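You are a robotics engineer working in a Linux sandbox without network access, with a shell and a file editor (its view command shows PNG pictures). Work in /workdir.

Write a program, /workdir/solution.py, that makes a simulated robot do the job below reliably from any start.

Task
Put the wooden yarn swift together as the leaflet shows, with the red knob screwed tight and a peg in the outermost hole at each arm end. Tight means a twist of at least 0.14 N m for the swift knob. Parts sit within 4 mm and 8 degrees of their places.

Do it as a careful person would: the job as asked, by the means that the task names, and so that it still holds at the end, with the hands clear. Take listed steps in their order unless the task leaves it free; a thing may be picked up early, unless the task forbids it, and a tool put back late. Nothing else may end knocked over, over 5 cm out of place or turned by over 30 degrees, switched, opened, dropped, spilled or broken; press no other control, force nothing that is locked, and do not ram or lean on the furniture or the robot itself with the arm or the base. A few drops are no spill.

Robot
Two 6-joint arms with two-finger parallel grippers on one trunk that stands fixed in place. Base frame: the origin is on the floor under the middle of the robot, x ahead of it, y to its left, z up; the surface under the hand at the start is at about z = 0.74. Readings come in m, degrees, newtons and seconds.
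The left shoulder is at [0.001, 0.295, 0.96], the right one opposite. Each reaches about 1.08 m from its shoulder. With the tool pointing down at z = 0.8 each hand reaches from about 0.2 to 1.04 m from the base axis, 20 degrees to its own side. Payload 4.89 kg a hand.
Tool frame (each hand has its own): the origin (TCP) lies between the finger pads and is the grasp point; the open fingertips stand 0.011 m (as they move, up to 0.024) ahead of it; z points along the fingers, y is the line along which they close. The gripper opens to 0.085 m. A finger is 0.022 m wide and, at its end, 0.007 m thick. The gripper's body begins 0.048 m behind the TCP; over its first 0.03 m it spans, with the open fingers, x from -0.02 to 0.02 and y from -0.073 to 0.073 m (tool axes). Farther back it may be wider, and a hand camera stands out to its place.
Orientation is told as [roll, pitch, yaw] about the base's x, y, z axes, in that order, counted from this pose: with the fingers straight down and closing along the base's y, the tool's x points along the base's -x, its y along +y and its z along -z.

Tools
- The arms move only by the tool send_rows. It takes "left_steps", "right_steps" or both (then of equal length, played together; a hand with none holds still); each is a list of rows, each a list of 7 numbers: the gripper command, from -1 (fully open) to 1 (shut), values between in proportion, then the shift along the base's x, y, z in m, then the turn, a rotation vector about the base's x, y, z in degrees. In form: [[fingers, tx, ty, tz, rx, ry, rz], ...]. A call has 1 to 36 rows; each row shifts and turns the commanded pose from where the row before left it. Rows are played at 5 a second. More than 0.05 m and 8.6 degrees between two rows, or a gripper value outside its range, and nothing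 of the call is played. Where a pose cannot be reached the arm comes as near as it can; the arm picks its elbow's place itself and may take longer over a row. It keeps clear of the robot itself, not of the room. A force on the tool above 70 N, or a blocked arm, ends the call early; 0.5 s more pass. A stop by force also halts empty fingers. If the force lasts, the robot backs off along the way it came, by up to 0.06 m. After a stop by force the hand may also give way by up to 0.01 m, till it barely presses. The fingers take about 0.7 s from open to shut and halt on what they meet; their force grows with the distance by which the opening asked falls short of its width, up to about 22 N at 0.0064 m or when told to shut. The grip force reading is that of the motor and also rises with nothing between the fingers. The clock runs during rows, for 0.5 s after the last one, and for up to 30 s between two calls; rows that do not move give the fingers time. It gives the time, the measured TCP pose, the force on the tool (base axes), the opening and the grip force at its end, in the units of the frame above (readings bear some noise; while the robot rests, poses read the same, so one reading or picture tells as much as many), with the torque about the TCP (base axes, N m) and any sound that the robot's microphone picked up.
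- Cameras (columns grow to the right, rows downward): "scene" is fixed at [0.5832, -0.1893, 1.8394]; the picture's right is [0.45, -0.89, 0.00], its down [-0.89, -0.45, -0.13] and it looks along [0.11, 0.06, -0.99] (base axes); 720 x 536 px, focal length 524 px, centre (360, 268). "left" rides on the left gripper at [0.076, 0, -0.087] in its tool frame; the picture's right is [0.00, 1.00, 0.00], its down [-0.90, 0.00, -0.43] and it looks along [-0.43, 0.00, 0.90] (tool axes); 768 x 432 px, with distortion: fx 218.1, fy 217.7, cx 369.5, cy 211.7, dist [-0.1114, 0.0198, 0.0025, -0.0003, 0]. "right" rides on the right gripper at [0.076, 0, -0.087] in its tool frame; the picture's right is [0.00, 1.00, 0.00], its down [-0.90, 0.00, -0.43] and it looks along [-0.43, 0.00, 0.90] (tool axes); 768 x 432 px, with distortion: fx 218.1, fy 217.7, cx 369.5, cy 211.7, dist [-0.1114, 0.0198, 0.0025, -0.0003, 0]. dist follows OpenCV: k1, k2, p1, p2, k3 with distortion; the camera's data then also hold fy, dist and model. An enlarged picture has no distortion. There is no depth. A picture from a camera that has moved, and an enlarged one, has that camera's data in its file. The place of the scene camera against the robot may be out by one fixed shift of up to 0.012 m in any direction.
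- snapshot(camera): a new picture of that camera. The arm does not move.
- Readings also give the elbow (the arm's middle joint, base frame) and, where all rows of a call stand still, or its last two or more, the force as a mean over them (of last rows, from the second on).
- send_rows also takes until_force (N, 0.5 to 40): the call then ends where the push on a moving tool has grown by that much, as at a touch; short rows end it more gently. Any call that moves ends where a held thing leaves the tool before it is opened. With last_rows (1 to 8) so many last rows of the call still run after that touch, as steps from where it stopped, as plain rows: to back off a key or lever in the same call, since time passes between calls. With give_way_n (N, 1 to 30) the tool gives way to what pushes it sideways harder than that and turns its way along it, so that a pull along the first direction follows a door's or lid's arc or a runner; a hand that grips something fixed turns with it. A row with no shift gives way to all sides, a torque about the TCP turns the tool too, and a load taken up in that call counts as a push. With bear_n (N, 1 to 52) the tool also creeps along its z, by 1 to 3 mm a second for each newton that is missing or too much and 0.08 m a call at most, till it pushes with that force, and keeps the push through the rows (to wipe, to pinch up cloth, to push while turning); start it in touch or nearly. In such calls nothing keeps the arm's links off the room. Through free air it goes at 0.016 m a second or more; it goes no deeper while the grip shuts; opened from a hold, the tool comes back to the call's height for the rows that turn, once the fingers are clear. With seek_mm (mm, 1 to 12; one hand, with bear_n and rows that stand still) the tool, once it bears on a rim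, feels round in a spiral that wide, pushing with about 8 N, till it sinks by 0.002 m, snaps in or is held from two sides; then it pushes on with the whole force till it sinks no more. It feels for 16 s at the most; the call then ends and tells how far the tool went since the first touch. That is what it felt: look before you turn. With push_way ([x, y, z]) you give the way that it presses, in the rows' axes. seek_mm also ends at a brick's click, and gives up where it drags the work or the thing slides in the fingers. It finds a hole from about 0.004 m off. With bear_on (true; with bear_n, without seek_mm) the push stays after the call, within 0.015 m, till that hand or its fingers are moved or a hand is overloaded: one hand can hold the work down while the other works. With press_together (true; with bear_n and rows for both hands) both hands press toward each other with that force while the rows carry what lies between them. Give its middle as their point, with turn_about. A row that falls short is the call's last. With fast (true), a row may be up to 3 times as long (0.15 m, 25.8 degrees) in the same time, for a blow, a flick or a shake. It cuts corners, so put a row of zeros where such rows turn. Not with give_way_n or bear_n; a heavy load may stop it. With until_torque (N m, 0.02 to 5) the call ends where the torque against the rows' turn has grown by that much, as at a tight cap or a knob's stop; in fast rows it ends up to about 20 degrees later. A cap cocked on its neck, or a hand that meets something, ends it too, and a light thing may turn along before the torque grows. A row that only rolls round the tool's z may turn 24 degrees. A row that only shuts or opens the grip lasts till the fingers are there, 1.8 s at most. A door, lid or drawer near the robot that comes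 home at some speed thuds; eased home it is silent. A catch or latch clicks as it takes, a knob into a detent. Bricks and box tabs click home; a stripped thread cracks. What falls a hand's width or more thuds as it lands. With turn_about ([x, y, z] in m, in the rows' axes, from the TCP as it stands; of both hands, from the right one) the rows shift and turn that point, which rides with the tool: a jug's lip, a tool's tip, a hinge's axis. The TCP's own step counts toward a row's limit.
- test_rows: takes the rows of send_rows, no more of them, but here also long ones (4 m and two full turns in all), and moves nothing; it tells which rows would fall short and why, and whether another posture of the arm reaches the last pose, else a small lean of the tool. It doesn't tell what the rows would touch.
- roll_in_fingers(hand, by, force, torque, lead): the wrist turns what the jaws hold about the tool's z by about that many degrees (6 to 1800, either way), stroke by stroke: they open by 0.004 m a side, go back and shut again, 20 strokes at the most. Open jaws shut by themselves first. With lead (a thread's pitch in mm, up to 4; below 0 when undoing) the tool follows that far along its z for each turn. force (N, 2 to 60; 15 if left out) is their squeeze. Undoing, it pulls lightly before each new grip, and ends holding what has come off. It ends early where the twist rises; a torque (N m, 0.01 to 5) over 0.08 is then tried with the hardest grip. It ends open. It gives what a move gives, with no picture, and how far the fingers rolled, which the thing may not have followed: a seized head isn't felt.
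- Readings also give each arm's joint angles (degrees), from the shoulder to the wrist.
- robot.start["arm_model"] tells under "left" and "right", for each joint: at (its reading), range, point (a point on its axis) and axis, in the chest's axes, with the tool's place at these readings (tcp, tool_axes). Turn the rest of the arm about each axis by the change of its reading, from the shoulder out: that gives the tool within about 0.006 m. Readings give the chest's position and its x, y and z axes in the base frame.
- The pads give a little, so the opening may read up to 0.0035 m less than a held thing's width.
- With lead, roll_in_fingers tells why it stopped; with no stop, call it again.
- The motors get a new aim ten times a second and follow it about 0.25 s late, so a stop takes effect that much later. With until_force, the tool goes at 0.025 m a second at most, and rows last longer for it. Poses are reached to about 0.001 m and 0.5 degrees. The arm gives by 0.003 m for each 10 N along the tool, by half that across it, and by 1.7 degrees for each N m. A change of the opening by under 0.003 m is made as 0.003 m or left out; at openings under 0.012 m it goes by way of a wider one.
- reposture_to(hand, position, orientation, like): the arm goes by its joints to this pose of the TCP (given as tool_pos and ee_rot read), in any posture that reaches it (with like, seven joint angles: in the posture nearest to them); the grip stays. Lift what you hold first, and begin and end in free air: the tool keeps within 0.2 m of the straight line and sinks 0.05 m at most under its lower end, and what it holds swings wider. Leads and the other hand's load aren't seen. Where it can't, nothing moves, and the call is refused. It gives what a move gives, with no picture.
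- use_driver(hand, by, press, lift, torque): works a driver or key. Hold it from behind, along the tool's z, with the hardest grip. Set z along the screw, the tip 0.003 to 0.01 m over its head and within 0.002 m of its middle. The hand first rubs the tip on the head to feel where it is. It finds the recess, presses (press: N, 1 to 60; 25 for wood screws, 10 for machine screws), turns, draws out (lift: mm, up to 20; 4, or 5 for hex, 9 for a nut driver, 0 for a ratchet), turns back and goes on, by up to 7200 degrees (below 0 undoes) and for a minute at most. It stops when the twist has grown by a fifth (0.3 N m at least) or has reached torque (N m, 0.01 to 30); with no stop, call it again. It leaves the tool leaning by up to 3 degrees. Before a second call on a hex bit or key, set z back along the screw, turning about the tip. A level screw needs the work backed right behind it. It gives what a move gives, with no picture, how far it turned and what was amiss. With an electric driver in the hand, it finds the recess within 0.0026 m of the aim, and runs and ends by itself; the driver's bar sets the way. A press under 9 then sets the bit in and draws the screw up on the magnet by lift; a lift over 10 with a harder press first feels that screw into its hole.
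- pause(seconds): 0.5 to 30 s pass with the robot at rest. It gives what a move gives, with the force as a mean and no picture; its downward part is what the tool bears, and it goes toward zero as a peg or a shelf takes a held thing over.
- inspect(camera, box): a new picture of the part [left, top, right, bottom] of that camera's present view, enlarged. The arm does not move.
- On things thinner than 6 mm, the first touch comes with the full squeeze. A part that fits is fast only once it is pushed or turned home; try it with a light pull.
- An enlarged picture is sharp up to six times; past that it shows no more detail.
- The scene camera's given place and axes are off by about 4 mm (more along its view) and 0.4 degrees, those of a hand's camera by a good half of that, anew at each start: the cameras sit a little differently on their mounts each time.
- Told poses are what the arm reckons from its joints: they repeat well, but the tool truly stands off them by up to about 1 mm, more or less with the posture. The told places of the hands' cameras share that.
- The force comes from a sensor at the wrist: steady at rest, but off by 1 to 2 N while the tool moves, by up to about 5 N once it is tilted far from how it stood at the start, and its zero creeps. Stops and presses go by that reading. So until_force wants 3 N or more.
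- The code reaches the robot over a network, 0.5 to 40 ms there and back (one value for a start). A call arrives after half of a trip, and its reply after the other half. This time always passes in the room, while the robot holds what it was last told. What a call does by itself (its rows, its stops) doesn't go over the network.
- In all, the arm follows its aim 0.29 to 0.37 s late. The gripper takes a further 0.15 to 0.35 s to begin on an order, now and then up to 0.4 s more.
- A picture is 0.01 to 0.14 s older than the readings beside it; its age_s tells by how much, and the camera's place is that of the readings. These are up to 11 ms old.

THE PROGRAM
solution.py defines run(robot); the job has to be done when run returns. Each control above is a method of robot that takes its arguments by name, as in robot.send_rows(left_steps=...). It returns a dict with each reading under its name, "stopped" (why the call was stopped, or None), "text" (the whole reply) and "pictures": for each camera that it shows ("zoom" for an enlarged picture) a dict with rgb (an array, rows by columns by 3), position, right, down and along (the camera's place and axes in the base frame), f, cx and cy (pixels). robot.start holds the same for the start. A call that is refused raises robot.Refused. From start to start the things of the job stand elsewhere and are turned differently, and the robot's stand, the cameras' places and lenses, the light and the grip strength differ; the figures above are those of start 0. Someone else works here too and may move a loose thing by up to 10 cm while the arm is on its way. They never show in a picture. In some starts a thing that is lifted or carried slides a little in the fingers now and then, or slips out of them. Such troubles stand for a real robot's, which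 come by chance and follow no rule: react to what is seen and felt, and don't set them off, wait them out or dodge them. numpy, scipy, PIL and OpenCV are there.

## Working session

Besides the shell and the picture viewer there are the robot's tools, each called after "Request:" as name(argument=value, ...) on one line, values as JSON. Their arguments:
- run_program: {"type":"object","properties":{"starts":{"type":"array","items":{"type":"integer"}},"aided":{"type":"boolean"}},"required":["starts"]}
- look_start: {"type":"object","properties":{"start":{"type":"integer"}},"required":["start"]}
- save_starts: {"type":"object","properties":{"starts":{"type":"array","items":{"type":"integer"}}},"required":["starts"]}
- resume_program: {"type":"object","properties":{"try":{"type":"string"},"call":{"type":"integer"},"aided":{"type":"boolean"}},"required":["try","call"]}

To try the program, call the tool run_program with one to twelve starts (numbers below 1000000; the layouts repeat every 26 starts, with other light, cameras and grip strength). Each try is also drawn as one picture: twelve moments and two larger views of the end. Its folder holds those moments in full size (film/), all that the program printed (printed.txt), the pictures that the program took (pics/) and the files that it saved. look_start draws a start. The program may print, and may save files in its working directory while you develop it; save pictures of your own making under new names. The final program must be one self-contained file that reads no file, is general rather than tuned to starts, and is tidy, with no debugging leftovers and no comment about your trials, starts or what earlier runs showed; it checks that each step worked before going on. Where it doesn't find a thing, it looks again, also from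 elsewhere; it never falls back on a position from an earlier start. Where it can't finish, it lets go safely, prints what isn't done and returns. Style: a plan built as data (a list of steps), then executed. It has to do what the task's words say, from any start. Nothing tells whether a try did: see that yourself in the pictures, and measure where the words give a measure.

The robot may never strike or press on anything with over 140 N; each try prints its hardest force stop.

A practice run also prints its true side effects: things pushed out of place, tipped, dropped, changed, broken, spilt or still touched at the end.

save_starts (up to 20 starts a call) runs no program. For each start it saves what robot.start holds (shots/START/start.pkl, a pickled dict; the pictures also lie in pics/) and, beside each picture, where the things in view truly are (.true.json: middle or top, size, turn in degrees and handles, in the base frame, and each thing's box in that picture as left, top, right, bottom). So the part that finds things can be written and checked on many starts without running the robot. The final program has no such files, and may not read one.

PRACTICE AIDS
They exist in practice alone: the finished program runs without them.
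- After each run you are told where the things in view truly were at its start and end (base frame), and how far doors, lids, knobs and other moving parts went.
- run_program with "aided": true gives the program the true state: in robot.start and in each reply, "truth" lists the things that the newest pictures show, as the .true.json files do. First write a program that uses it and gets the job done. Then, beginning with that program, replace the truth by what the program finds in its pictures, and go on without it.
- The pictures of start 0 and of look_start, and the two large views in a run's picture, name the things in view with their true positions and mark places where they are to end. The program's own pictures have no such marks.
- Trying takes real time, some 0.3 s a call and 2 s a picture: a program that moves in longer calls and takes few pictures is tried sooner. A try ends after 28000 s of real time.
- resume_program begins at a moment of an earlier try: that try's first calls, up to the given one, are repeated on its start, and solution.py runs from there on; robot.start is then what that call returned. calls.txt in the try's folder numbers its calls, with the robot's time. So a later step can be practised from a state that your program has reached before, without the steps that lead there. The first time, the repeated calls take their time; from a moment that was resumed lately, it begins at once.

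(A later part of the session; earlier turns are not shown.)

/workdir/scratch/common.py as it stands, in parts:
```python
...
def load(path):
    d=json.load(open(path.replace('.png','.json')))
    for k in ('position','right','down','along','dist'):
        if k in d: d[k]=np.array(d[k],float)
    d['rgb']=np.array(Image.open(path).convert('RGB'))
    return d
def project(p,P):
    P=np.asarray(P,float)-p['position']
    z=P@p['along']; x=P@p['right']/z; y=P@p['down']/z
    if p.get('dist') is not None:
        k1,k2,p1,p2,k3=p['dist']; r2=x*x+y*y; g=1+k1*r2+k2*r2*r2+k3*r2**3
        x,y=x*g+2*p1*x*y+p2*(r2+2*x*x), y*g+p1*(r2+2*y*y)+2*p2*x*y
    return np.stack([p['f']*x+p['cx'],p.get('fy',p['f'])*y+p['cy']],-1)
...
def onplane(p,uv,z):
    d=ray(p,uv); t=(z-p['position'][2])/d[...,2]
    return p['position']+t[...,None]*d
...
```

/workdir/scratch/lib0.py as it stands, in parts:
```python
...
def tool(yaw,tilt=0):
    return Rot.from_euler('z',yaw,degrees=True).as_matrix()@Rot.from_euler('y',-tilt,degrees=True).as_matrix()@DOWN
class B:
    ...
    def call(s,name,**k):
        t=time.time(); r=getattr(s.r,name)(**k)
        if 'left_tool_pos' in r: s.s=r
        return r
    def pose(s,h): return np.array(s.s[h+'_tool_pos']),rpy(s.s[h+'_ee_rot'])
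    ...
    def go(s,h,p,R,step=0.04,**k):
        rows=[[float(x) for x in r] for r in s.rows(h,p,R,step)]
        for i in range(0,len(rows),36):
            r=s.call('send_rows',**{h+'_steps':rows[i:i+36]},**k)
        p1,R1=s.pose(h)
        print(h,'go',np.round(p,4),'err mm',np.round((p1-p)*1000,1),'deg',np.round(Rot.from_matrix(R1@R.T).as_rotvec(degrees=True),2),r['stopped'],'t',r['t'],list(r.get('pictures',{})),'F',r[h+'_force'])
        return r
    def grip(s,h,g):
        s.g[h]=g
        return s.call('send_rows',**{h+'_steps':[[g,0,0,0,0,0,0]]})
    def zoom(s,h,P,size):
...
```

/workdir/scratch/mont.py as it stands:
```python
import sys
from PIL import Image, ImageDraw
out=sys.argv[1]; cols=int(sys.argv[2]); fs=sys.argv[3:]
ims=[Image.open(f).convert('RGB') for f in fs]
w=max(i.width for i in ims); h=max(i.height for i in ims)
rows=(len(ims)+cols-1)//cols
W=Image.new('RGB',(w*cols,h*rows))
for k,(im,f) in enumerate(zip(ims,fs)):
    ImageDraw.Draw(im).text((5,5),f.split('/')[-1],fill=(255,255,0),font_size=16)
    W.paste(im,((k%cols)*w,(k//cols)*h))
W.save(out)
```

View /workdir/scratch/a.png

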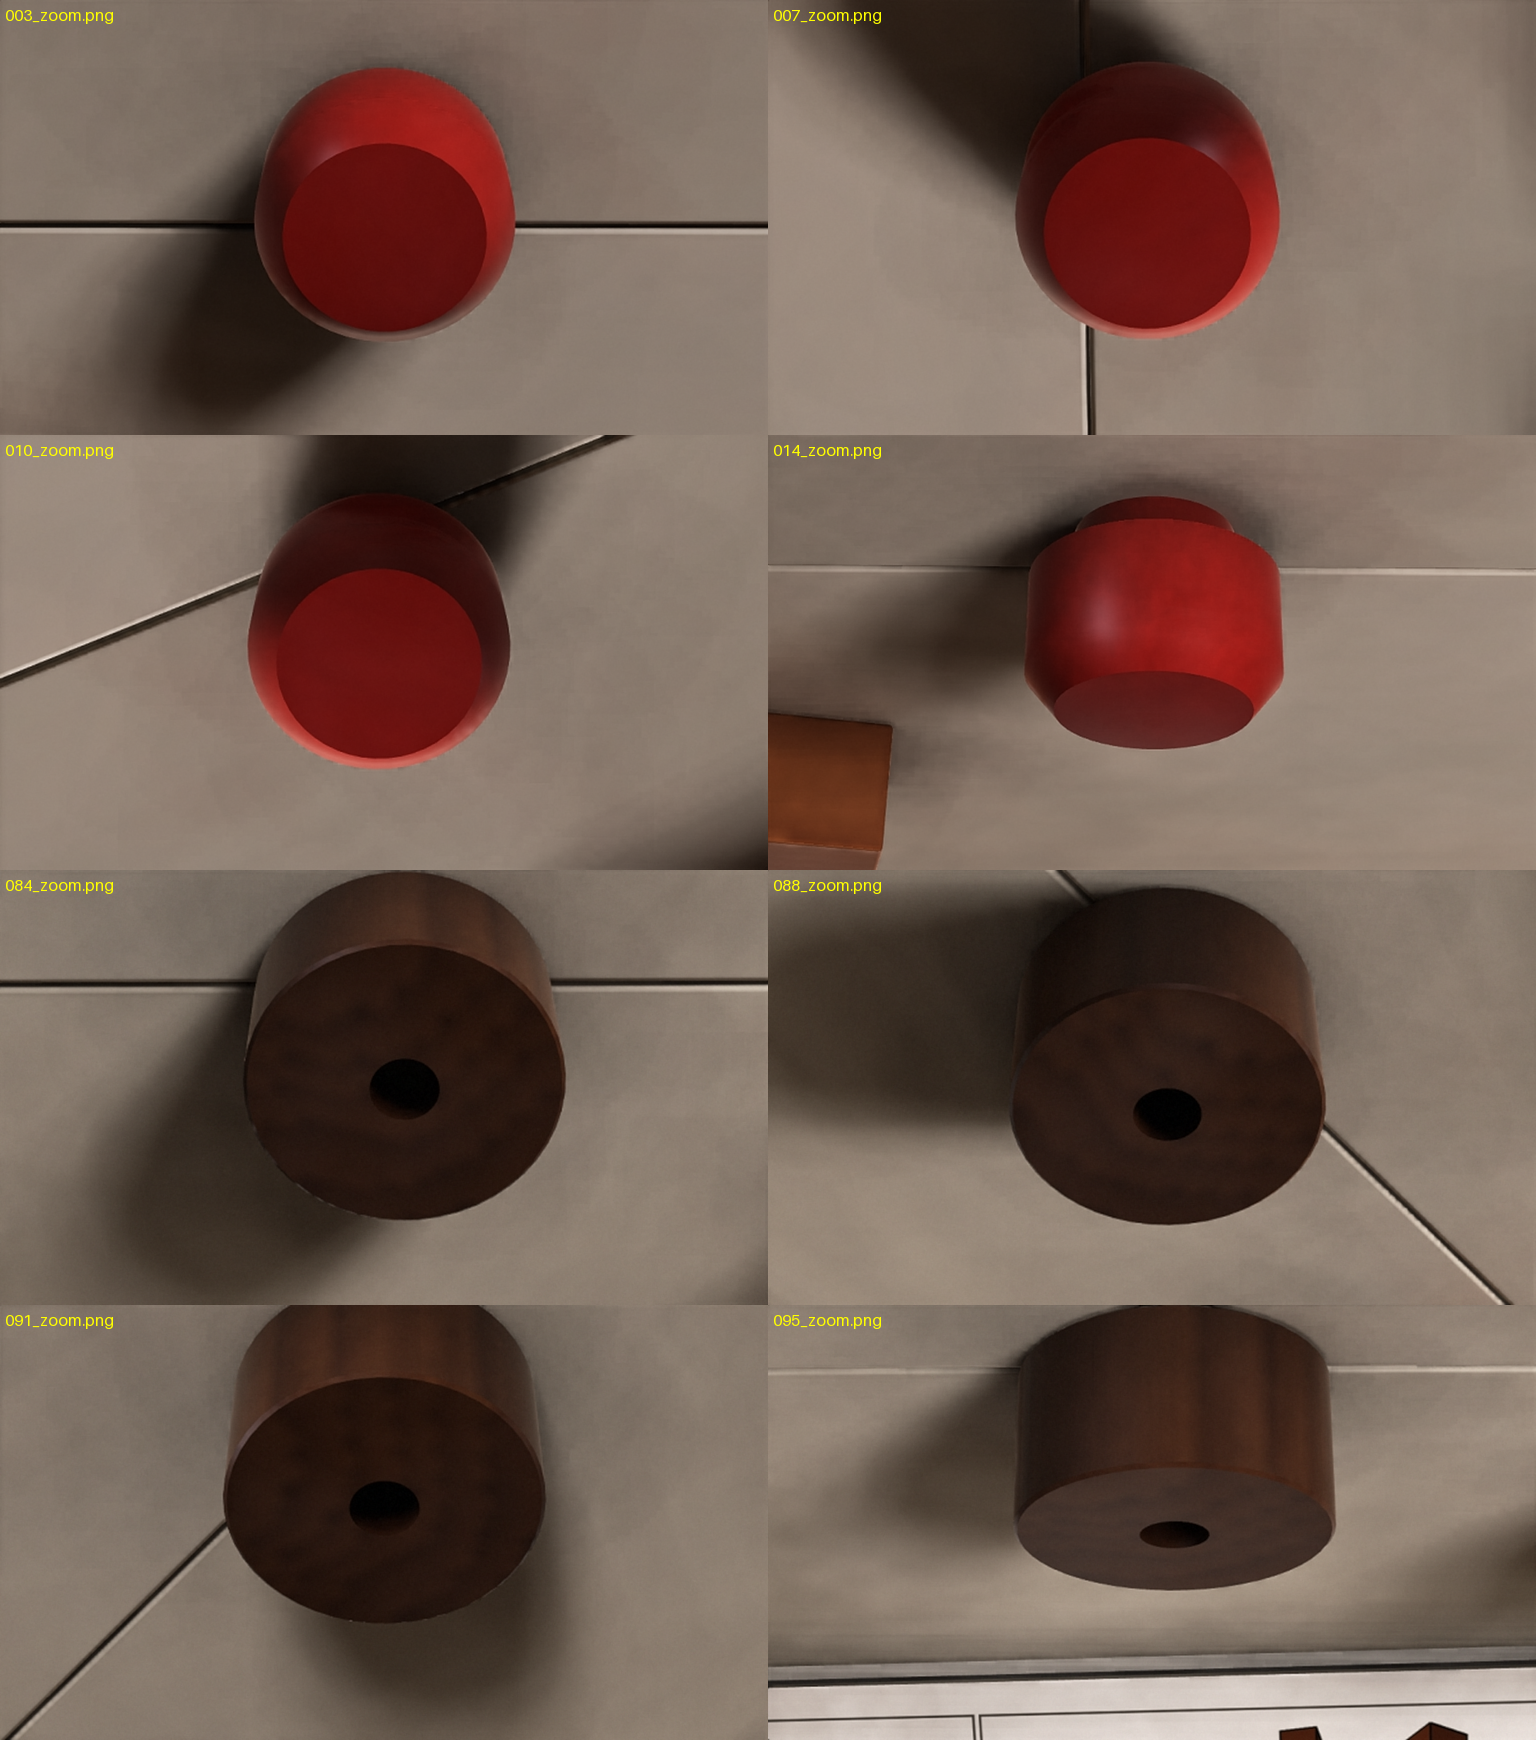

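View /workdir/scratch/b.png

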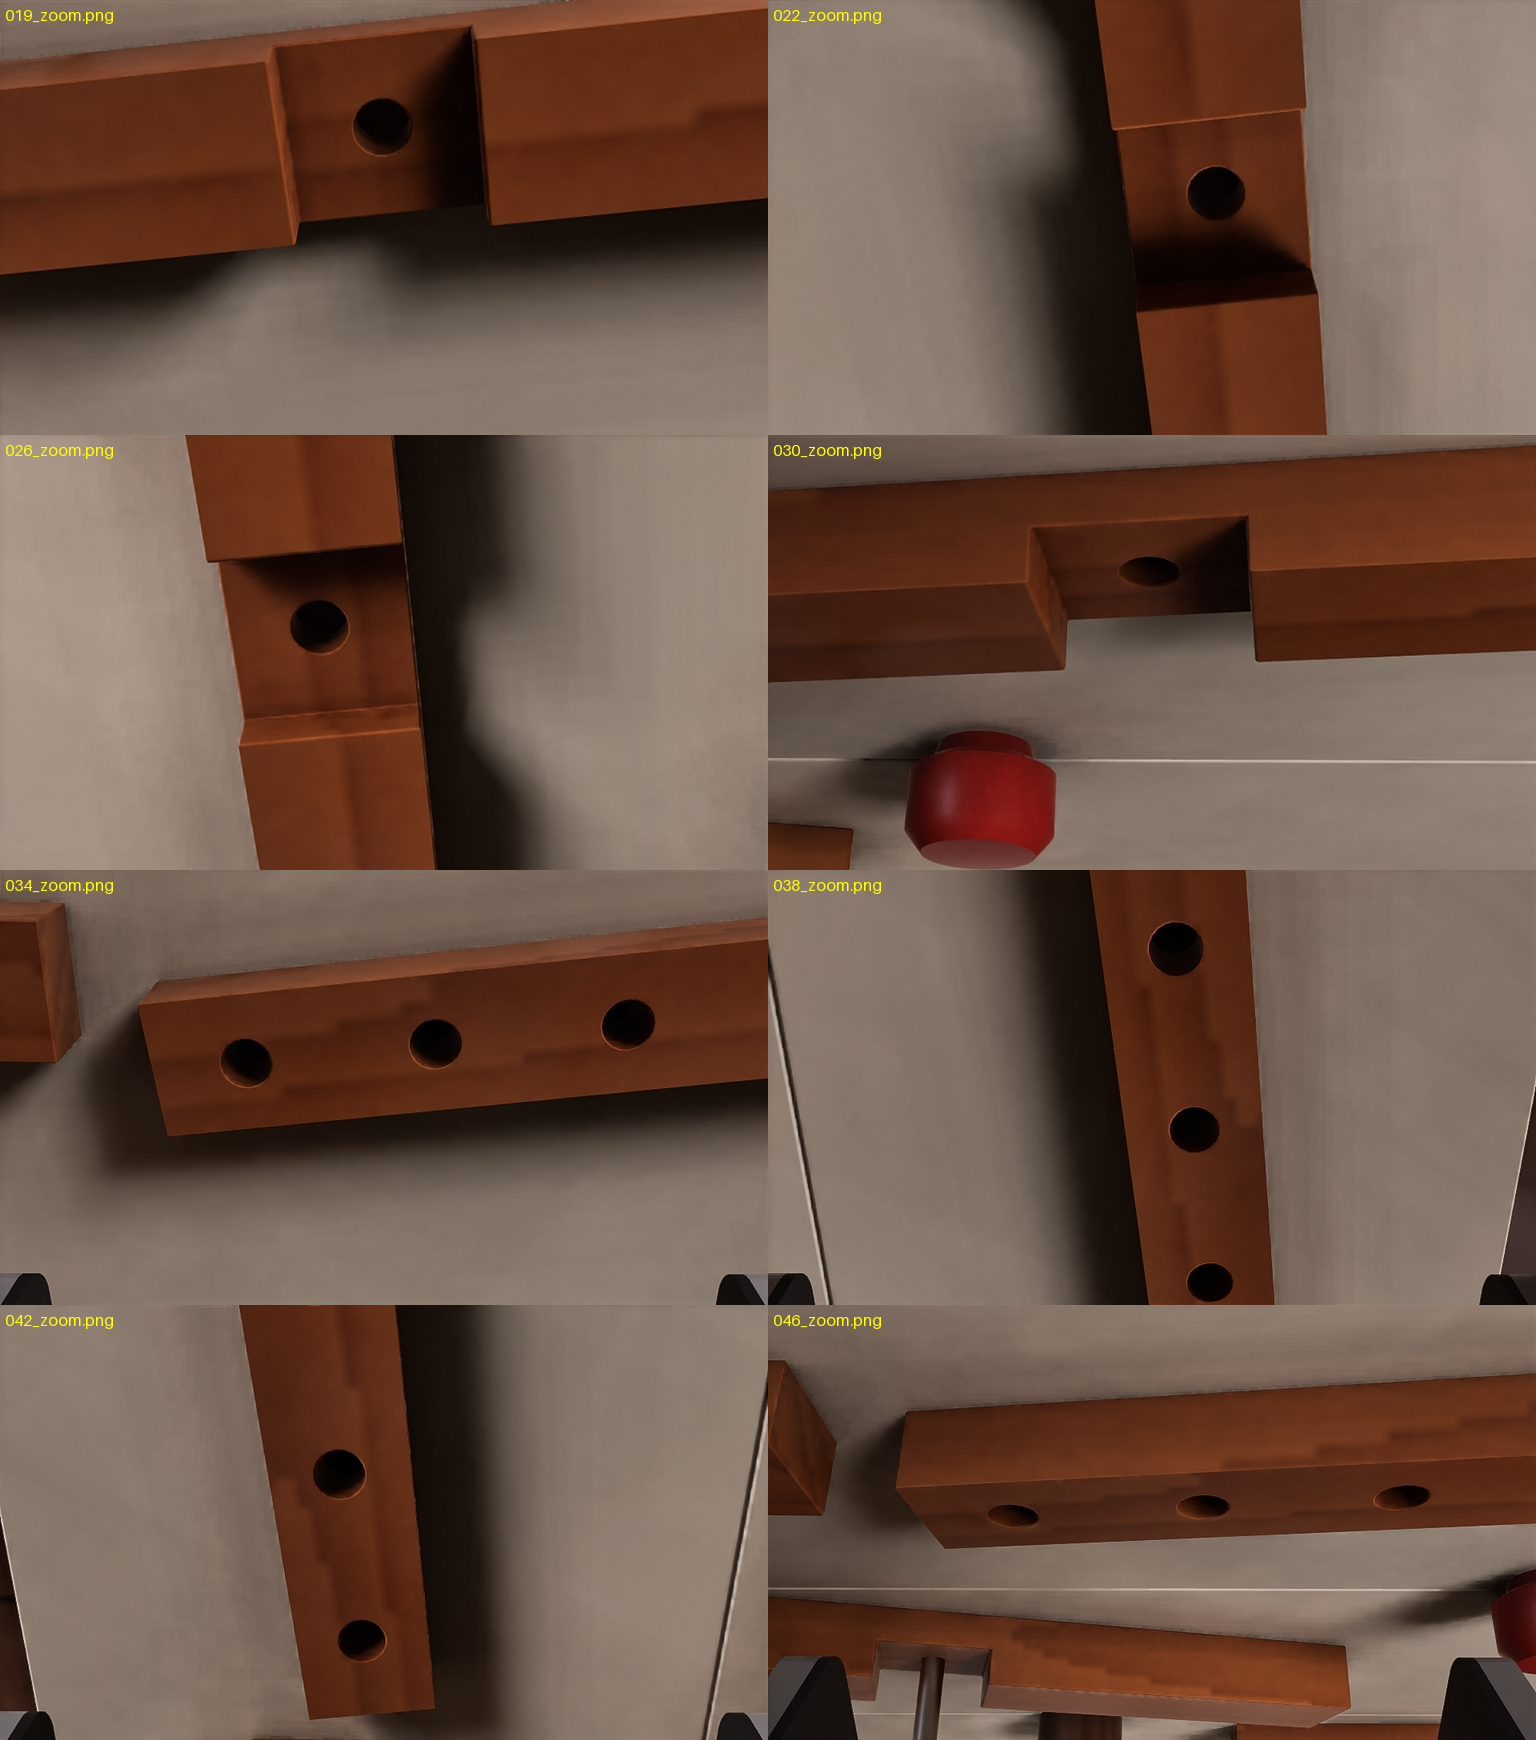

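View /workdir/scratch/c.png

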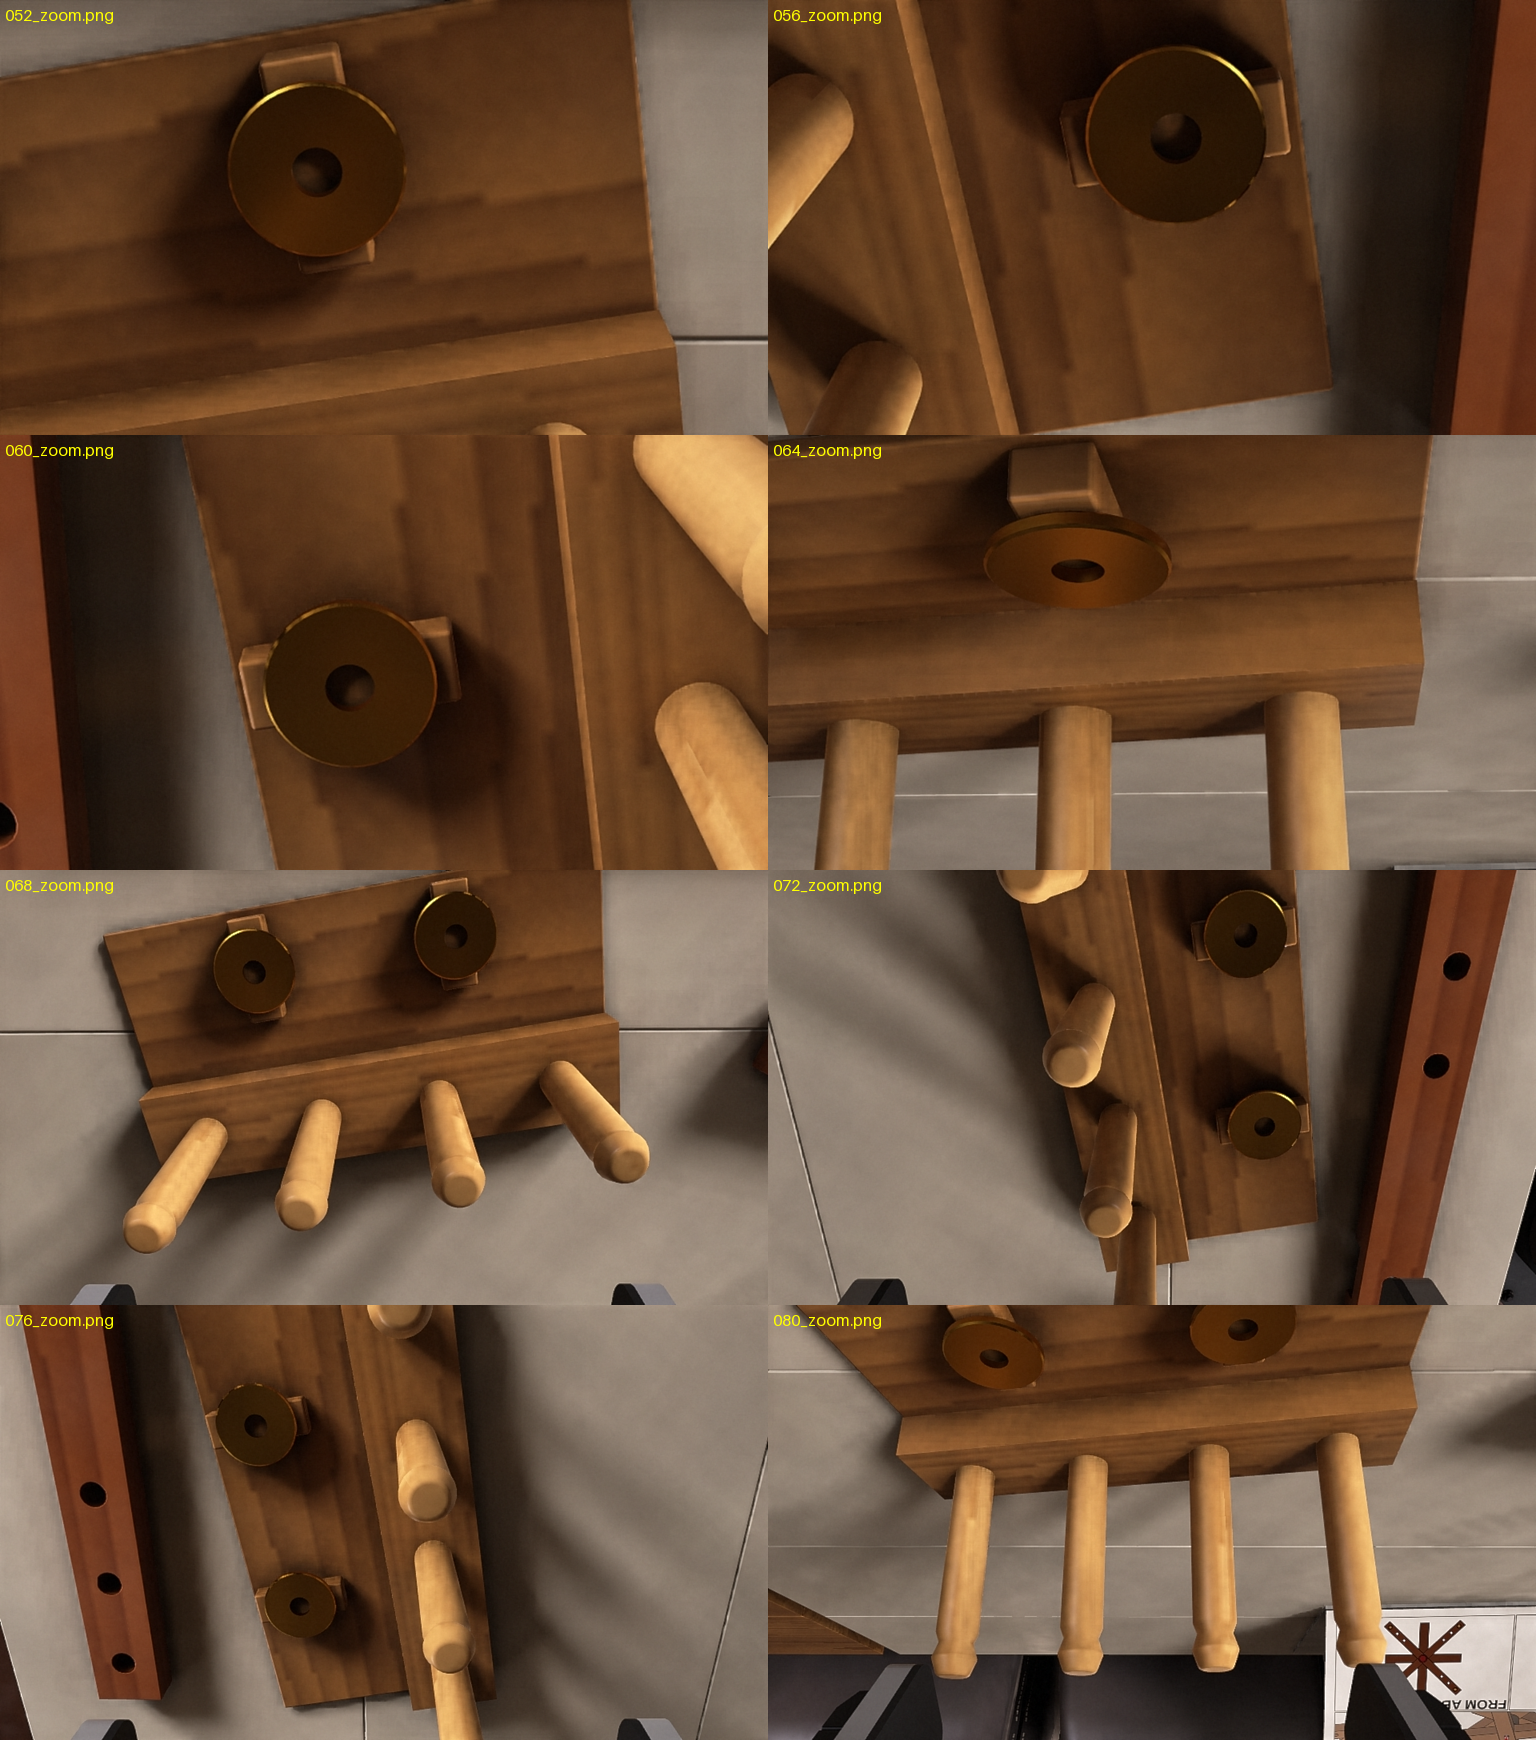

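```bash
cd /workdir; cat > scratch/tri.py <<'E'
import sys; sys.path.insert(0,'scratch')
from common import *
from scipy.optimize import least_squares
from scipy.spatial.transform import Rotation as Rot
np.set_printoptions(precision=4,suppress=True,linewidth=150)
def L(r,n): return load(f'runs/00{r}_start0/pics/{n:03d}_zoom.png')
def m(x,y): return (x%768,y%435)
obs={ # name: hand, [(run,pic,x,y)]
'pin':('R',[(5,9,328,309),(5,13,1127,287),(5,18,398,723),(5,23,1090,786),(5,27,350,1245),(5,32,1120,1264)]),
'pb_nearL':('R',[(5,9,476,96),(5,13,1279,189),(5,18,467,711),(5,23,1148,492),(5,27,285,963),(5,32,1055,960),(5,36,482,1381),(5,41,1278,1410)]),
'pb_farL':('R',[(5,9,423,287),(5,23,1252,667),(5,27,487,1015),(5,32,1257,1010),(5,36,421,1522),(5,41,1152,1495)]),
'pb_farR':('R',[(5,9,214,236),(5,13,985,107),(5,27,429,1211),(5,32,1198,1199),(5,36,212,1487),(5,41,962,1433)]),
'pb_nearR':('R',[(5,9,256,40),(5,18,532,505),(5,23,957,600),(5,27,236,1165),(5,32,1008,1153),(5,36,245,1333),(5,41,1072,1324)]),
'pb_nearLfloor':('R',[(5,9,473,79),(5,13,1275,168),(5,23,1147,480),(5,36,479,1328),(5,41,1276,1343)]),
'knob':('L',[(6,3,385,237),(6,7,1147,233),(6,10,379,663),(6,14,1154,710)]),
'spacer':('R',[(6,84,404,1089),(6,88,1167,1114),(6,91,384,1507),(6,95,1174,1534)]),
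'la_hole':('L',[(6,19,382,127),(6,22,1216,193),(6,26,319,627),(6,30,1149,571)]),
'la_nearR':('L',[(6,19,267,62),(6,22,1306,107),(6,26,239,745),(6,30,1027,582)]),
'la_farR':('L',[(6,19,295,244),(6,22,1112,128),(6,26,420,728),(6,30,1064,668)]),
'la_nearL':('L',[(6,19,476,39),(6,22,1318,293),(6,26,208,561),(6,30,1250,571)]),
'la_farL':('L',[(6,19,492,225),(6,22,1136,312),(6,26,402,543),(6,30,1256,661)]),
'la_h3':('L',[(6,34,246,1063),(6,42,362,1641),(6,46,1013,1515)]),
'la_h2':('L',[(6,34,435,1044),(6,38,1175,948),(6,42,339,1474),(6,46,1203,1506)]),
'la_h1':('L',[(6,34,628,1024),(6,38,1194,1130),(6,46,1402,1497)]),
'la_c1':('L',[(6,34,139,1004),(6,42,310,1719),(6,46,896,1488)]),
'la_c2':('L',[(6,34,168,1136),(6,42,434,1708),(6,46,945,1549)]),
'la_c1b':('L',[(6,34,159,981),(6,46,908,1411)]),
'w1':('R',[(6,52,317,172),(6,56,1175,138),(6,60,350,687),(6,64,1078,571),(6,68,456,936),(6,72,1264,1126),(6,76,255,1426),(6,80,1243,1329)]),
'w2':('R',[(6,68,254,972),(6,72,1245,935),(6,76,299,1606),(6,80,994,1358)]),
'p1':('R',[(6,68,628,1164),(6,80,1362,1662)]),
'p2':('R',[(6,68,460,1186),(6,72,1105,1220),(6,76,428,1500),(6,80,1217,1666)]),
'p3':('R',[(6,68,300,1211),(6,72,1070,1064),(6,76,449,1656),(6,80,1081,1670)]),
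'p4':('R',[(6,68,143,1235),(6,80,955,1673)]),
'r_stepL':('R',[(6,52,676,348),(6,64,1423,661),(6,68,619,1022),(6,72,1189,1260),(6,80,1417,1407)]),
'r_stepLlow':('R',[(6,52,659,311),(6,64,1416,578),(6,68,604,1013),(6,80,1410,1366)]),
'r_stepR':('R',[(6,68,140,1100),(6,76,413,1709),(6,80,897,1453)]),
'r_backR':('R',[(6,76,495,1699),(6,80,945,1498)]),
'r_backL':('R',[(6,64,1414,724),(6,72,1107,1272),(6,80,1393,1464)]),
'r_frontL':('R',[(6,56,1332,388),(6,72,1317,1220)]),
'r_frontR':('R',[(6,68,104,936),(6,76,286,1706)]),
}
pics={}
for n,(h,os) in obs.items():
    for r,k,x,y in os: pics[r,k]=L(r,k)
def corr(p,e):
    q=dict(p); A=np.stack([p['right'],p['down'],p['along']],1)
    q['position']=p['position']+A@e[:3]; A=A@Rot.from_rotvec(e[3:]).as_matrix()
    q['right'],q['down'],q['along']=A.T; return q
names=list(obs)
def res(x,show=False):
    E={'L':x[:6],'R':x[6:12]}; out=[x[:12]/np.array(([0.003]*3+[0.005]*3)*2)]
    for i,n in enumerate(names):
        h,os=obs[n]; P=x[12+3*i:15+3*i]
        rr=np.array([project(corr(pics[r,k],E[h]),P)-m(u,v) for r,k,u,v in os])
        if show: print(n,P*1000,np.abs(rr).max().round(1))
        out.append(rr.ravel())
    return np.concatenate(out)
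x0=np.concatenate([np.zeros(12)]+[onplane(pics[obs[n][1][0][:2]],m(*obs[n][1][0][2:]),0.77) for n in names])
s=least_squares(res,x0,loss='soft_l1'); res(s.x,True)
print(s.x[:12]*1000)
P={n:s.x[12+3*i:15+3*i]*1000 for i,n in enumerate(names)}
for a,b in [('pb_nearL','pb_farL'),('pb_nearR','pb_farR'),('pb_nearL','pb_nearR'),('pb_farL','pb_farR'),('la_nearR','la_farR'),('la_nearL','la_farL'),('la_nearR','la_nearL'),('la_farR','la_farL'),('la_hole','la_h1'),('la_hole','la_h2'),('la_hole','la_h3'),('la_c1','la_c2'),('la_c1','la_h3'),('w1','w2'),('p1','p2'),('p2','p3'),('p3','p4'),('r_stepL','r_stepR'),('r_stepL','r_backL'),('r_frontL','r_backL')]:
    print(a,b,np.linalg.norm((P[a]-P[b])[:2]).round(2))
def width(r,k,h,n,x1,x2):
    p=corr(pics[r,k],s.x[:6] if h=='L' else s.x[6:12]); return round((x2-x1)/p['f']*((P[n]-p['position']*1000)@p['along']),2)
print('pin top',width(5,9,'R','pin',305,351),'pin',width(5,9,'R','pin',299,359))
print('knob top',width(6,3,'L','knob',282,487),'knob',width(6,14,'L','knob',1025,1284),'neck',width(6,14,'L','knob',1076,1234))
print('spacer',width(6,84,'R','spacer',244,566),'hole',width(6,84,'R','spacer',370,440))
print('la hole',width(6,19,'L','la_hole',353,412),'peg hole',width(6,34,'L','la_h2',409,462))
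print('washer',width(6,52,'R','w1',228,406),'hole',width(6,52,'R','w1',292,342))
print('peg head',width(6,68,'R','p2',433,485),'top',width(6,68,'R','p2',443,477))
pickle.dump((s.x[:12],P),open('scratch/tri.pkl','wb'))
E
python3 scratch/tri.py
```

```text
pin [ 777.3569 -136.5271  823.4544] 1.3
pb_nearL [ 765.2137 -113.9593  764.513 ] 2.7
pb_farL [ 799.0827 -122.6814  764.4103] 1.5
pb_farR [ 789.6213 -158.7934  764.4073] 1.7
pb_nearR [ 755.7404 -149.8825  764.2673] 3.2
pb_nearLfloor [ 764.8949 -113.9545  752.7601] 4.7
knob [730.8818  59.9623 766.3228] 1.9
spacer [919.3227 -96.3512 762.5333] 2.1
la_hole [629.5632  99.3583 749.7983] 1.3
la_nearR [616.724   82.3873 758.7353] 1.3
la_farR [645.9972  85.5646 758.4948] 2.2
la_nearL [613.3402 113.1657 758.8547] 1.3
la_farL [642.6963 116.4514 758.7934] 2.7
la_h3 [650.2066 -89.1896 758.8235] 0.4
la_h2 [646.092  -49.9095 758.7196] 180.7
la_h1 [644.6885  -9.5224 757.2409] 152.1
la_c1 [ 637.6604 -110.0403  759.0289] 1.2
la_c2 [ 666.84   -106.9388  759.1131] 0.4
la_c1b [ 637.4104 -109.6791  741.5702] 0.3
w1 [ 700.6897 -421.256   757.728 ] 2.0
w2 [ 713.6827 -499.9729  757.4533] 1.6
p1 [ 755.923  -376.8783  848.4352] 0.9
p2 [ 763.8483 -426.0238  848.3427] 2.3
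p3 [ 771.7617 -475.1296  848.3586] 2.3
p4 [ 779.9824 -524.4988  848.1816] 2.8
r_stepL [ 732.8987 -355.3186  762.2581] 0.7
r_stepLlow [ 732.9342 -355.2588  744.2378] 1.1
r_stepR [ 764.8711 -551.9748  761.7021] 0.2
r_backR [ 803.3128 -545.4876  762.5825] 0.7
r_backL [ 771.6444 -348.704   762.6203] 0.1
r_frontL [ 668.5645 -364.6895  741.0028] 0.4
r_frontR [ 701.4283 -562.4581  742.8965] 0.1
[-0.6788  2.8159  0.5834  1.4228  6.1258  1.5168  1.6084  0.116   1.3867 -0.6146  0.0605  1.4104]
pb_nearL pb_farL 34.97
pb_nearR pb_farR 35.03
pb_nearL pb_nearR 37.15
pb_farL pb_farR 37.33
la_nearR la_farR 29.45
la_nearL la_farL 29.54
la_nearR la_nearL 30.96
la_farR la_farL 31.06
la_hole la_h1 109.93
la_hole la_h2 150.18
la_hole la_h3 189.67
la_c1 la_c2 29.34
la_c1 la_h3 24.33
w1 w2 79.78
p1 p2 49.78
p2 p3 49.74
p3 p4 50.05
r_stepL r_stepR 199.24
r_stepL r_backL 39.31
r_frontL r_backL 104.31
pin top 5.98 pin 7.8
knob top 25.94 knob 33.48 neck 20.42
spacer 41.82 hole 9.09
la hole 9.35 peg hole 10.98
washer 31.72 hole 8.91
peg head 15.74 top 10.29
```

```bash
cd /workdir; sed -i "s/'la_h2':.*/'la_h2':('L',[(6,34,435,1044),(6,38,1194,1130),(6,42,339,1474),(6,46,1203,1506)]),/; s/'la_h1':.*/'la_h1':('L',[(6,34,628,1024),(6,38,1210,1283),(6,46,1402,1497)]),/" scratch/tri.py; python3 scratch/tri.py | grep -E "^la_|^knob|^\[|hole"; cat scratch/lib0.py > solution.py; cat >> solution.py <<'E'
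def run(robot):
    b=B(robot); h='right'
    def G(w): return 1-2*w/0.085
    def rd(tag,r=None):
        r=r or b.s
        print(tag,r['t'],r[h+'_tool_pos'],r[h+'_ee_rot'],'F',r[h+'_force'],r.get(h+'_mean force'),'T',r[h+'_torque'],'w',r[h+'_width'],r[h+'_finger_force'],r['stopped'])
    def rel(d,n=1,still=0,**k):
        return b.call('send_rows',**{h+'_steps':[[b.g[h],*[x/n for x in d],0,0,0]]*n+[[b.g[h],0,0,0,0,0,0]]*still},**k)
    b.go('left',[0.55,0.4,1.0],tool(0))
    T=np.array([0.86,-0.25,0.80])
    for i in range(4): b.go(h,T,tool(0)); b.call('pause',seconds=0.5); rd('corr')
    for i in range(3): rel([0,0,0],still=1); rd('zero')
    for i in range(4): rel([0.0003,0,0],still=2); rd('+0.3')
    for w in (0.085,0.06,0.045,0.03,0.015,0):
        b.grip(h,G(w)); b.go(h,[0.86,-0.25,0.772],tool(0)); rd('before')
        r=rel([0,0,-0.03],15,until_force=3); rd('touch %.3f'%w); 
        b.call('pause',seconds=0.5); rd('   after')
        rel([0,0,0.02]); rd('   up')
    print(r['text'])
    b.go(h,[0.86,-0.25,0.92],tool(0))
    b.grip(h,G(0.036))
    R=tool(9.2,20); P=np.array([0.7559,-0.3769,0.835])
    b.go(h,P+[0,0,0.08],R); b.go(h,P,R); b.go(h,P,R)
    b.call('pause',seconds=0.5); robot.snapshot(camera=h)
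    b.grip(h,1); rd('grip'); b.call('pause',seconds=0.5); rd('grip');robot.snapshot(camera=h)
    for i in range(4): rel([0,0,0.005],2,2); rd('lift')
    rel([0,0,0.04],2,2); rd('lift')
    robot.snapshot(camera=h); b.zoom(h,b.pose(h)[0]-[0,0,0.04],0.2)
    b.go(h,[0.75,-0.15,0.95],tool(0,20))
    b.go('left',[0.75,-0.0,0.85],tool(-90,45)); b.call('pause',seconds=0.5);robot.snapshot(camera='left'); b.zoom('left',[0.75,-0.15,0.905],0.25);b.zoom('left',[0.75,-0.15,0.86],0.1)
E
```

```text
knob [730.8973  59.9549 766.3874] 2.0
la_hole [629.5013  99.3847 749.7749] 1.0
la_nearR [616.5495  82.3705 758.7577] 1.1
la_farR [645.965   85.4644 758.5027] 1.9
la_nearL [613.265  113.3262 758.9122] 1.2
la_farL [642.7526 116.5117 758.8313] 2.5
la_h3 [650.0711 -89.3085 758.8263] 0.3
la_h2 [645.8349 -49.7235 759.0624] 0.2
la_h1 [641.5614 -10.1784 759.3202] 0.8
la_c1 [ 637.4024 -110.2299  759.0071] 1.2
la_c2 [ 666.7322 -107.2096  759.075 ] 0.3
la_c1b [ 637.1405 -109.8735  741.4731] 0.1
[-0.2128  3.051  -0.3626  2.3778  3.5263  4.1784  1.6084  0.116   1.3867 -0.6146  0.0605  1.4104]
la_nearR la_farR 29.58
la_nearL la_farL 29.66
la_nearR la_nearL 31.13
la_farR la_farL 31.21
la_hole la_h1 110.22
la_hole la_h2 150.0
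la_hole la_h3 189.81
la_c1 la_c2 29.48
la_c1 la_h3 24.46
knob top 26.06 knob 33.65 neck 20.53
spacer 41.82 hole 9.09
la hole 9.4 peg hole 11.01
washer 31.72 hole 8.91
```

Request:
run_program(starts=[0])

```text
start 0: the program ran to its end; ended at 84 s after 69 calls; force stops 0; side effects: swift peg1 is still touched; picture: runs/007_start0/film.png
truly, at the start (base frame, m): 
truly, at the end (base frame, m): 
0.2, 0.0]
right_force: [0.4, -0.4, 0.7]
right_torque: [0.04, 0.05, 0.0]
right_width: 0.0
right_finger_force: 15.8
right_joint angles: [2.5, 57.5, 0.0, 60.3, 118.1, 89.9, 2.5]
right_elbow: [0.4179, -0.3968, 1.1881]
right joints allow a turn about the tool's z of: [170.0, -170.0]
chest position: [-0.0001, 0.0001, 0.9601]
chest axes: [[1.0, 0.0, 0.0], [0.0, 1.0, 0.0], [0.0, 0.0, 1.0]]
stopped in row 6 (right hand): the force on the tool changed by as much as was asked; the commanded pose now lies on the row's line, as far along as the tool got
right go [ 0.86 -0.25  0.92] err mm [-0.1  0.  -0.3] deg [-0.1  0.   0. ] None t 59.9 [] F [0.2, -0.1, 0.1]
right go [ 0.7559 -0.3769  0.915 ] err mm [ 0.6  0.  -0.6] deg [-0.09 -0.02  0.07] None t 64.0 [] F [0.7, -0.4, 0.5]
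right go [ 0.7559 -0.3769  0.835 ] err mm [-0.3  0.1  0.3] deg [0.36 0.16 0.14] None t 66.0 [] F [0.6, -0.2, 0.8]
right go [ 0.7559 -0.3769  0.835 ] err mm [ 0.3 -0.5  0.5] deg [-0.09 -0.01 -0.33] None t 66.9 [] F [0.5, -0.2, 1.1]
grip 69.4 [0.7561, -0.3774, 0.8355] [-0.1, -20.0, 8.9] F [0.4, 0.1, 0.8] [0.38, -0.2, 0.92] T [0.0, 0.1, -0.03] w 0.016 21.4 None
grip 70.4 [0.7561, -0.3774, 0.8355] [-0.1, -20.0, 8.8] F [0.7, -0.1, 0.9] [0.38, -0.11, 0.97] T [0.05, 0.14, -0.01] w 0.016 22.4 None
lift 72.0 [0.7563, -0.3774, 0.8403] [-0.1, -20.0, 8.9] F [0.4, 0.0, 0.4] [0.63, -0.06, 0.45] T [0.0, 0.09, -0.04] w 0.016 22.3 None
lift 73.5 [0.7562, -0.3774, 0.8448] [-0.1, -20.0, 8.9] F [0.6, -0.3, -0.2] [0.6, -0.42, 0.17] T [0.01, 0.08, -0.02] w 0.016 22.4 None
lift 74.9 [0.756, -0.3775, 0.8504] [-0.1, -20.0, 8.9] F [0.5, -0.3, 0.1] [0.57, -0.25, 0.24] T [0.05, 0.11, -0.03] w 0.016 21.9 None
lift 76.4 [0.7559, -0.3775, 0.8548] [-0.1, -20.0, 8.9] F [0.7, -0.4, 0.3] [0.58, -0.33, 0.33] T [0.05, 0.13, -0.01] w 0.016 21.6 None
lift 77.9 [0.7559, -0.3775, 0.8954] [-0.1, -20.0, 8.9] F [0.6, -0.3, 0.4] [0.43, -0.29, 0.45] T [0.04, 0.13, 0.01] w 0.016 22.1 None
zoom [213, 127, 526, 303] (435, 768, 3) 493.8 383.6 210.7 [ 0.6563 -0.3932  0.9521] [ 0.706   0.1083 -0.7   ] 0.034
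right go [ 0.75 -0.15  0.95] err mm [-0.3  0.1 -0.2] deg [-0.09  0.1   0.37] None t 80.0 [] F [0.5, -0.7, 0.5]
left go [ 0.75 -0.    0.85] err mm [-0.5  0.5  0.5] deg [-0.    0.28 -0.18] None t 83.3 [] F [-2.3, -0.9, 1.3]
zoom [254, 265, 485, 395] (435, 768, 3) 632.0 383.5 -155.5 [0.7498 0.1157 0.859 ] [-0.002  -0.9434 -0.3315] 0.046
zoom [326, 264, 413, 313] (435, 768, 3) 1844.5 383.9 -445.5 [0.7498 0.1157 0.859 ] [-0.002  -0.9434 -0.3315] 0.033
```

```bash
cd /workdir; grep -E "^(corr|zero|\+0.3|touch|   after|   up|before)" runs/007_start0/printed.txt | cut -c1-170; python3 scratch/mont.py scratch/a.png 2 $(ls runs/007_start0/pics/*.png | grep -v 000_ | tail -6)
```

```text
corr 6.6 [0.8594, -0.2503, 0.8005] [0.1, 0.0, 0.0] F [-0.2, -0.4, 0.2] [-0.24, -0.39, -0.1] T [0.05, -0.02, 0.0] w 0.085 0.1 None
corr 8.5 [0.8603, -0.2499, 0.8003] [0.1, 0.0, 0.0] F [-0.4, -0.3, 0.0] [-0.1, -0.38, -0.15] T [0.02, -0.04, 0.01] w 0.085 0.0 None
corr 10.4 [0.8603, -0.2499, 0.7992] [0.1, 0.0, 0.0] F [0.1, -0.3, -0.3] [-0.03, -0.36, -0.17] T [0.03, 0.02, 0.0] w 0.085 0.0 None
corr 12.3 [0.8594, -0.2503, 0.8003] [-0.4, -0.2, 0.0] F [0.0, -0.4, 0.1] [-0.08, -0.24, -0.12] T [0.05, -0.02, 0.0] w 0.085 0.1 None
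zero 13.4 [0.8594, -0.2503, 0.8003] [-0.4, -0.2, 0.0] F [-0.1, -0.2, -0.3] [-0.04, -0.22, -0.12] T [0.03, -0.02, 0.0] w 0.085 0.1 None
zero 14.5 [0.8594, -0.2503, 0.8003] [-0.4, -0.2, 0.0] F [-0.1, -0.1, -0.3] [-0.07, -0.17, -0.15] T [0.0, -0.02, 0.0] w 0.085 0.0 None
zero 15.6 [0.8594, -0.2503, 0.8003] [-0.4, -0.2, 0.0] F [0.0, 0.0, -0.3] [-0.06, -0.17, -0.15] T [-0.02, -0.01, 0.0] w 0.085 0.1 None
+0.3 16.9 [0.8602, -0.2501, 0.8004] [-0.4, -0.2, 0.0] F [-0.1, -0.1, -0.1] [-0.01, -0.29, -0.21] T [-0.01, -0.02, 0.01] w 0.085 0.1 None
+0.3 18.2 [0.8602, -0.2501, 0.8004] [-0.4, -0.2, 0.0] F [-0.1, -0.4, -0.1] [-0.01, -0.29, -0.21] T [0.03, -0.03, 0.0] w 0.085 0.1 None
+0.3 19.5 [0.8601, -0.2501, 0.8004] [-0.4, -0.2, 0.0] F [-0.4, -0.2, -0.4] [-0.02, -0.27, -0.17] T [0.01, -0.07, 0.0] w 0.085 0.0 None
+0.3 20.8 [0.8609, -0.2497, 0.8004] [-0.4, -0.2, 0.0] F [-0.1, -0.1, -0.1] [-0.21, -0.25, -0.13] T [0.0, -0.02, 0.0] w 0.085 0.0 None
before 22.6 [0.86, -0.2502, 0.7723] [0.1, 0.0, 0.0] F [-0.2, -0.1, -0.2] None T [0.0, -0.04, 0.02] w 0.085 0.1 None
touch 0.085 25.7 [0.8598, -0.2497, 0.7502] [0.0, 0.0, 0.0] F [0.1, 0.3, 1.0] None T [-0.05, -0.01, 0.02] w 0.085 0.0 stopped in row 13 (right hand): the force on the tool
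   after 26.8 [0.8598, -0.2497, 0.7503] [0.0, 0.0, 0.0] F [0.0, -0.1, 0.3] [0.08, 0.03, 0.55] T [0.0, 0.0, 0.01] w 0.085 0.1 None
   up 27.6 [0.86, -0.2507, 0.7699] [0.1, 0.0, 0.0] F [0.2, 0.4, -0.3] None T [-0.07, 0.03, -0.02] w 0.085 0.0 None
before 30.0 [0.8597, -0.2499, 0.772] [0.1, 0.0, 0.0] F [0.0, -0.1, 0.0] None T [-0.01, 0.0, 0.0] w 0.0605 0.1 None
touch 0.060 32.4 [0.8599, -0.2498, 0.7584] [0.0, 0.0, 0.0] F [0.0, 0.2, 0.9] None T [-0.03, -0.01, 0.04] w 0.0605 0.3 stopped in row 9 (right hand): the force on the tool
   after 33.4 [0.8599, -0.2498, 0.7584] [0.1, 0.0, 0.0] F [0.0, -0.3, 0.6] [-0.01, -0.08, 0.55] T [0.06, -0.02, 0.04] w 0.0605 0.0 None
   up 34.3 [0.8598, -0.2496, 0.7782] [0.1, 0.0, 0.0] F [0.1, -0.2, -0.2] None T [0.02, 0.02, 0.0] w 0.0605 0.1 None
before 36.5 [0.86, -0.2504, 0.7722] [0.1, -0.2, 0.0] F [0.0, -0.2, 0.3] None T [0.02, 0.02, 0.01] w 0.0452 0.1 None
touch 0.045 38.6 [0.86, -0.2502, 0.7613] [0.1, -0.2, 0.0] F [0.1, -0.1, 1.4] None T [0.0, -0.02, 0.03] w 0.0452 0.5 stopped in row 8 (right hand): the force on the tool c
   after 39.6 [0.8599, -0.2502, 0.7614] [0.1, -0.2, 0.0] F [-0.2, -0.5, 1.0] [-0.14, -0.28, 0.94] T [0.06, -0.03, 0.02] w 0.0452 0.1 None
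   up 40.5 [0.8599, -0.2502, 0.7812] [0.1, -0.2, 0.0] F [0.1, -0.4, -0.3] None T [0.05, 0.02, -0.01] w 0.0452 0.0 None
before 42.7 [0.8601, -0.2501, 0.7719] [-0.1, 0.2, 0.0] F [0.5, -0.3, 0.1] None T [0.04, 0.07, 0.01] w 0.0304 0.0 None
touch 0.030 44.6 [0.86, -0.2502, 0.7631] [-0.1, 0.2, 0.0] F [0.2, -0.4, 1.0] None T [0.05, -0.01, 0.0] w 0.0304 0.1 stopped in row 7 (right hand): the force on the tool c
   after 45.6 [0.86, -0.2502, 0.7631] [-0.1, 0.2, 0.0] F [0.0, -0.2, 0.8] [0.11, -0.36, 0.49] T [0.02, -0.02, 0.01] w 0.0304 0.0 None
   up 46.5 [0.8597, -0.2502, 0.7831] [-0.1, 0.2, 0.0] F [-0.1, -0.5, 0.2] None T [0.05, -0.02, 0.0] w 0.0304 0.1 None
before 48.6 [0.86, -0.25, 0.7719] [-0.1, 0.2, 0.0] F [0.3, -0.3, 0.0] None T [0.02, 0.04, 0.01] w 0.0152 0.0 None
touch 0.015 50.5 [0.8605, -0.2499, 0.764] [-0.1, 0.2, 0.0] F [0.0, -0.6, 0.8] None T [0.07, -0.03, 0.03] w 0.0152 0.0 stopped in row 7 (right hand): the force on the tool
   after 51.5 [0.8605, -0.2498, 0.764] [-0.1, 0.2, 0.0] F [0.0, -0.7, 0.6] [0.05, -0.59, 0.53] T [0.08, -0.01, 0.03] w 0.0152 0.0 None
   up 52.5 [0.8603, -0.2497, 0.7837] [-0.1, 0.2, 0.0] F [0.0, -0.5, -0.2] None T [0.06, -0.01, -0.01] w 0.0152 0.1 None
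before 54.6 [0.8596, -0.2503, 0.7716] [0.1, -0.3, 0.0] F [-0.1, -0.1, 0.3] None T [0.02, -0.02, 0.01] w 0.0 15.7 None
touch 0.000 56.5 [0.8593, -0.2503, 0.7637] [0.1, -0.2, 0.0] F [0.4, -0.4, 0.7] None T [0.04, 0.05, 0.0] w 0.0 15.8 stopped in row 6 (right hand): the force on the tool ch
   after 57.5 [0.8592, -0.2503, 0.7637] [0.1, -0.3, 0.0] F [0.1, -0.6, 0.4] [0.33, -0.44, 0.53] T [0.07, 0.01, 0.01] w 0.0 16.0 None
   up 58.4 [0.86, -0.2501, 0.7836] [0.1, -0.3, 0.0] F [-0.1, -0.5, 0.0] None T [0.07, -0.01, -0.01] w 0.0 16.4 None
```

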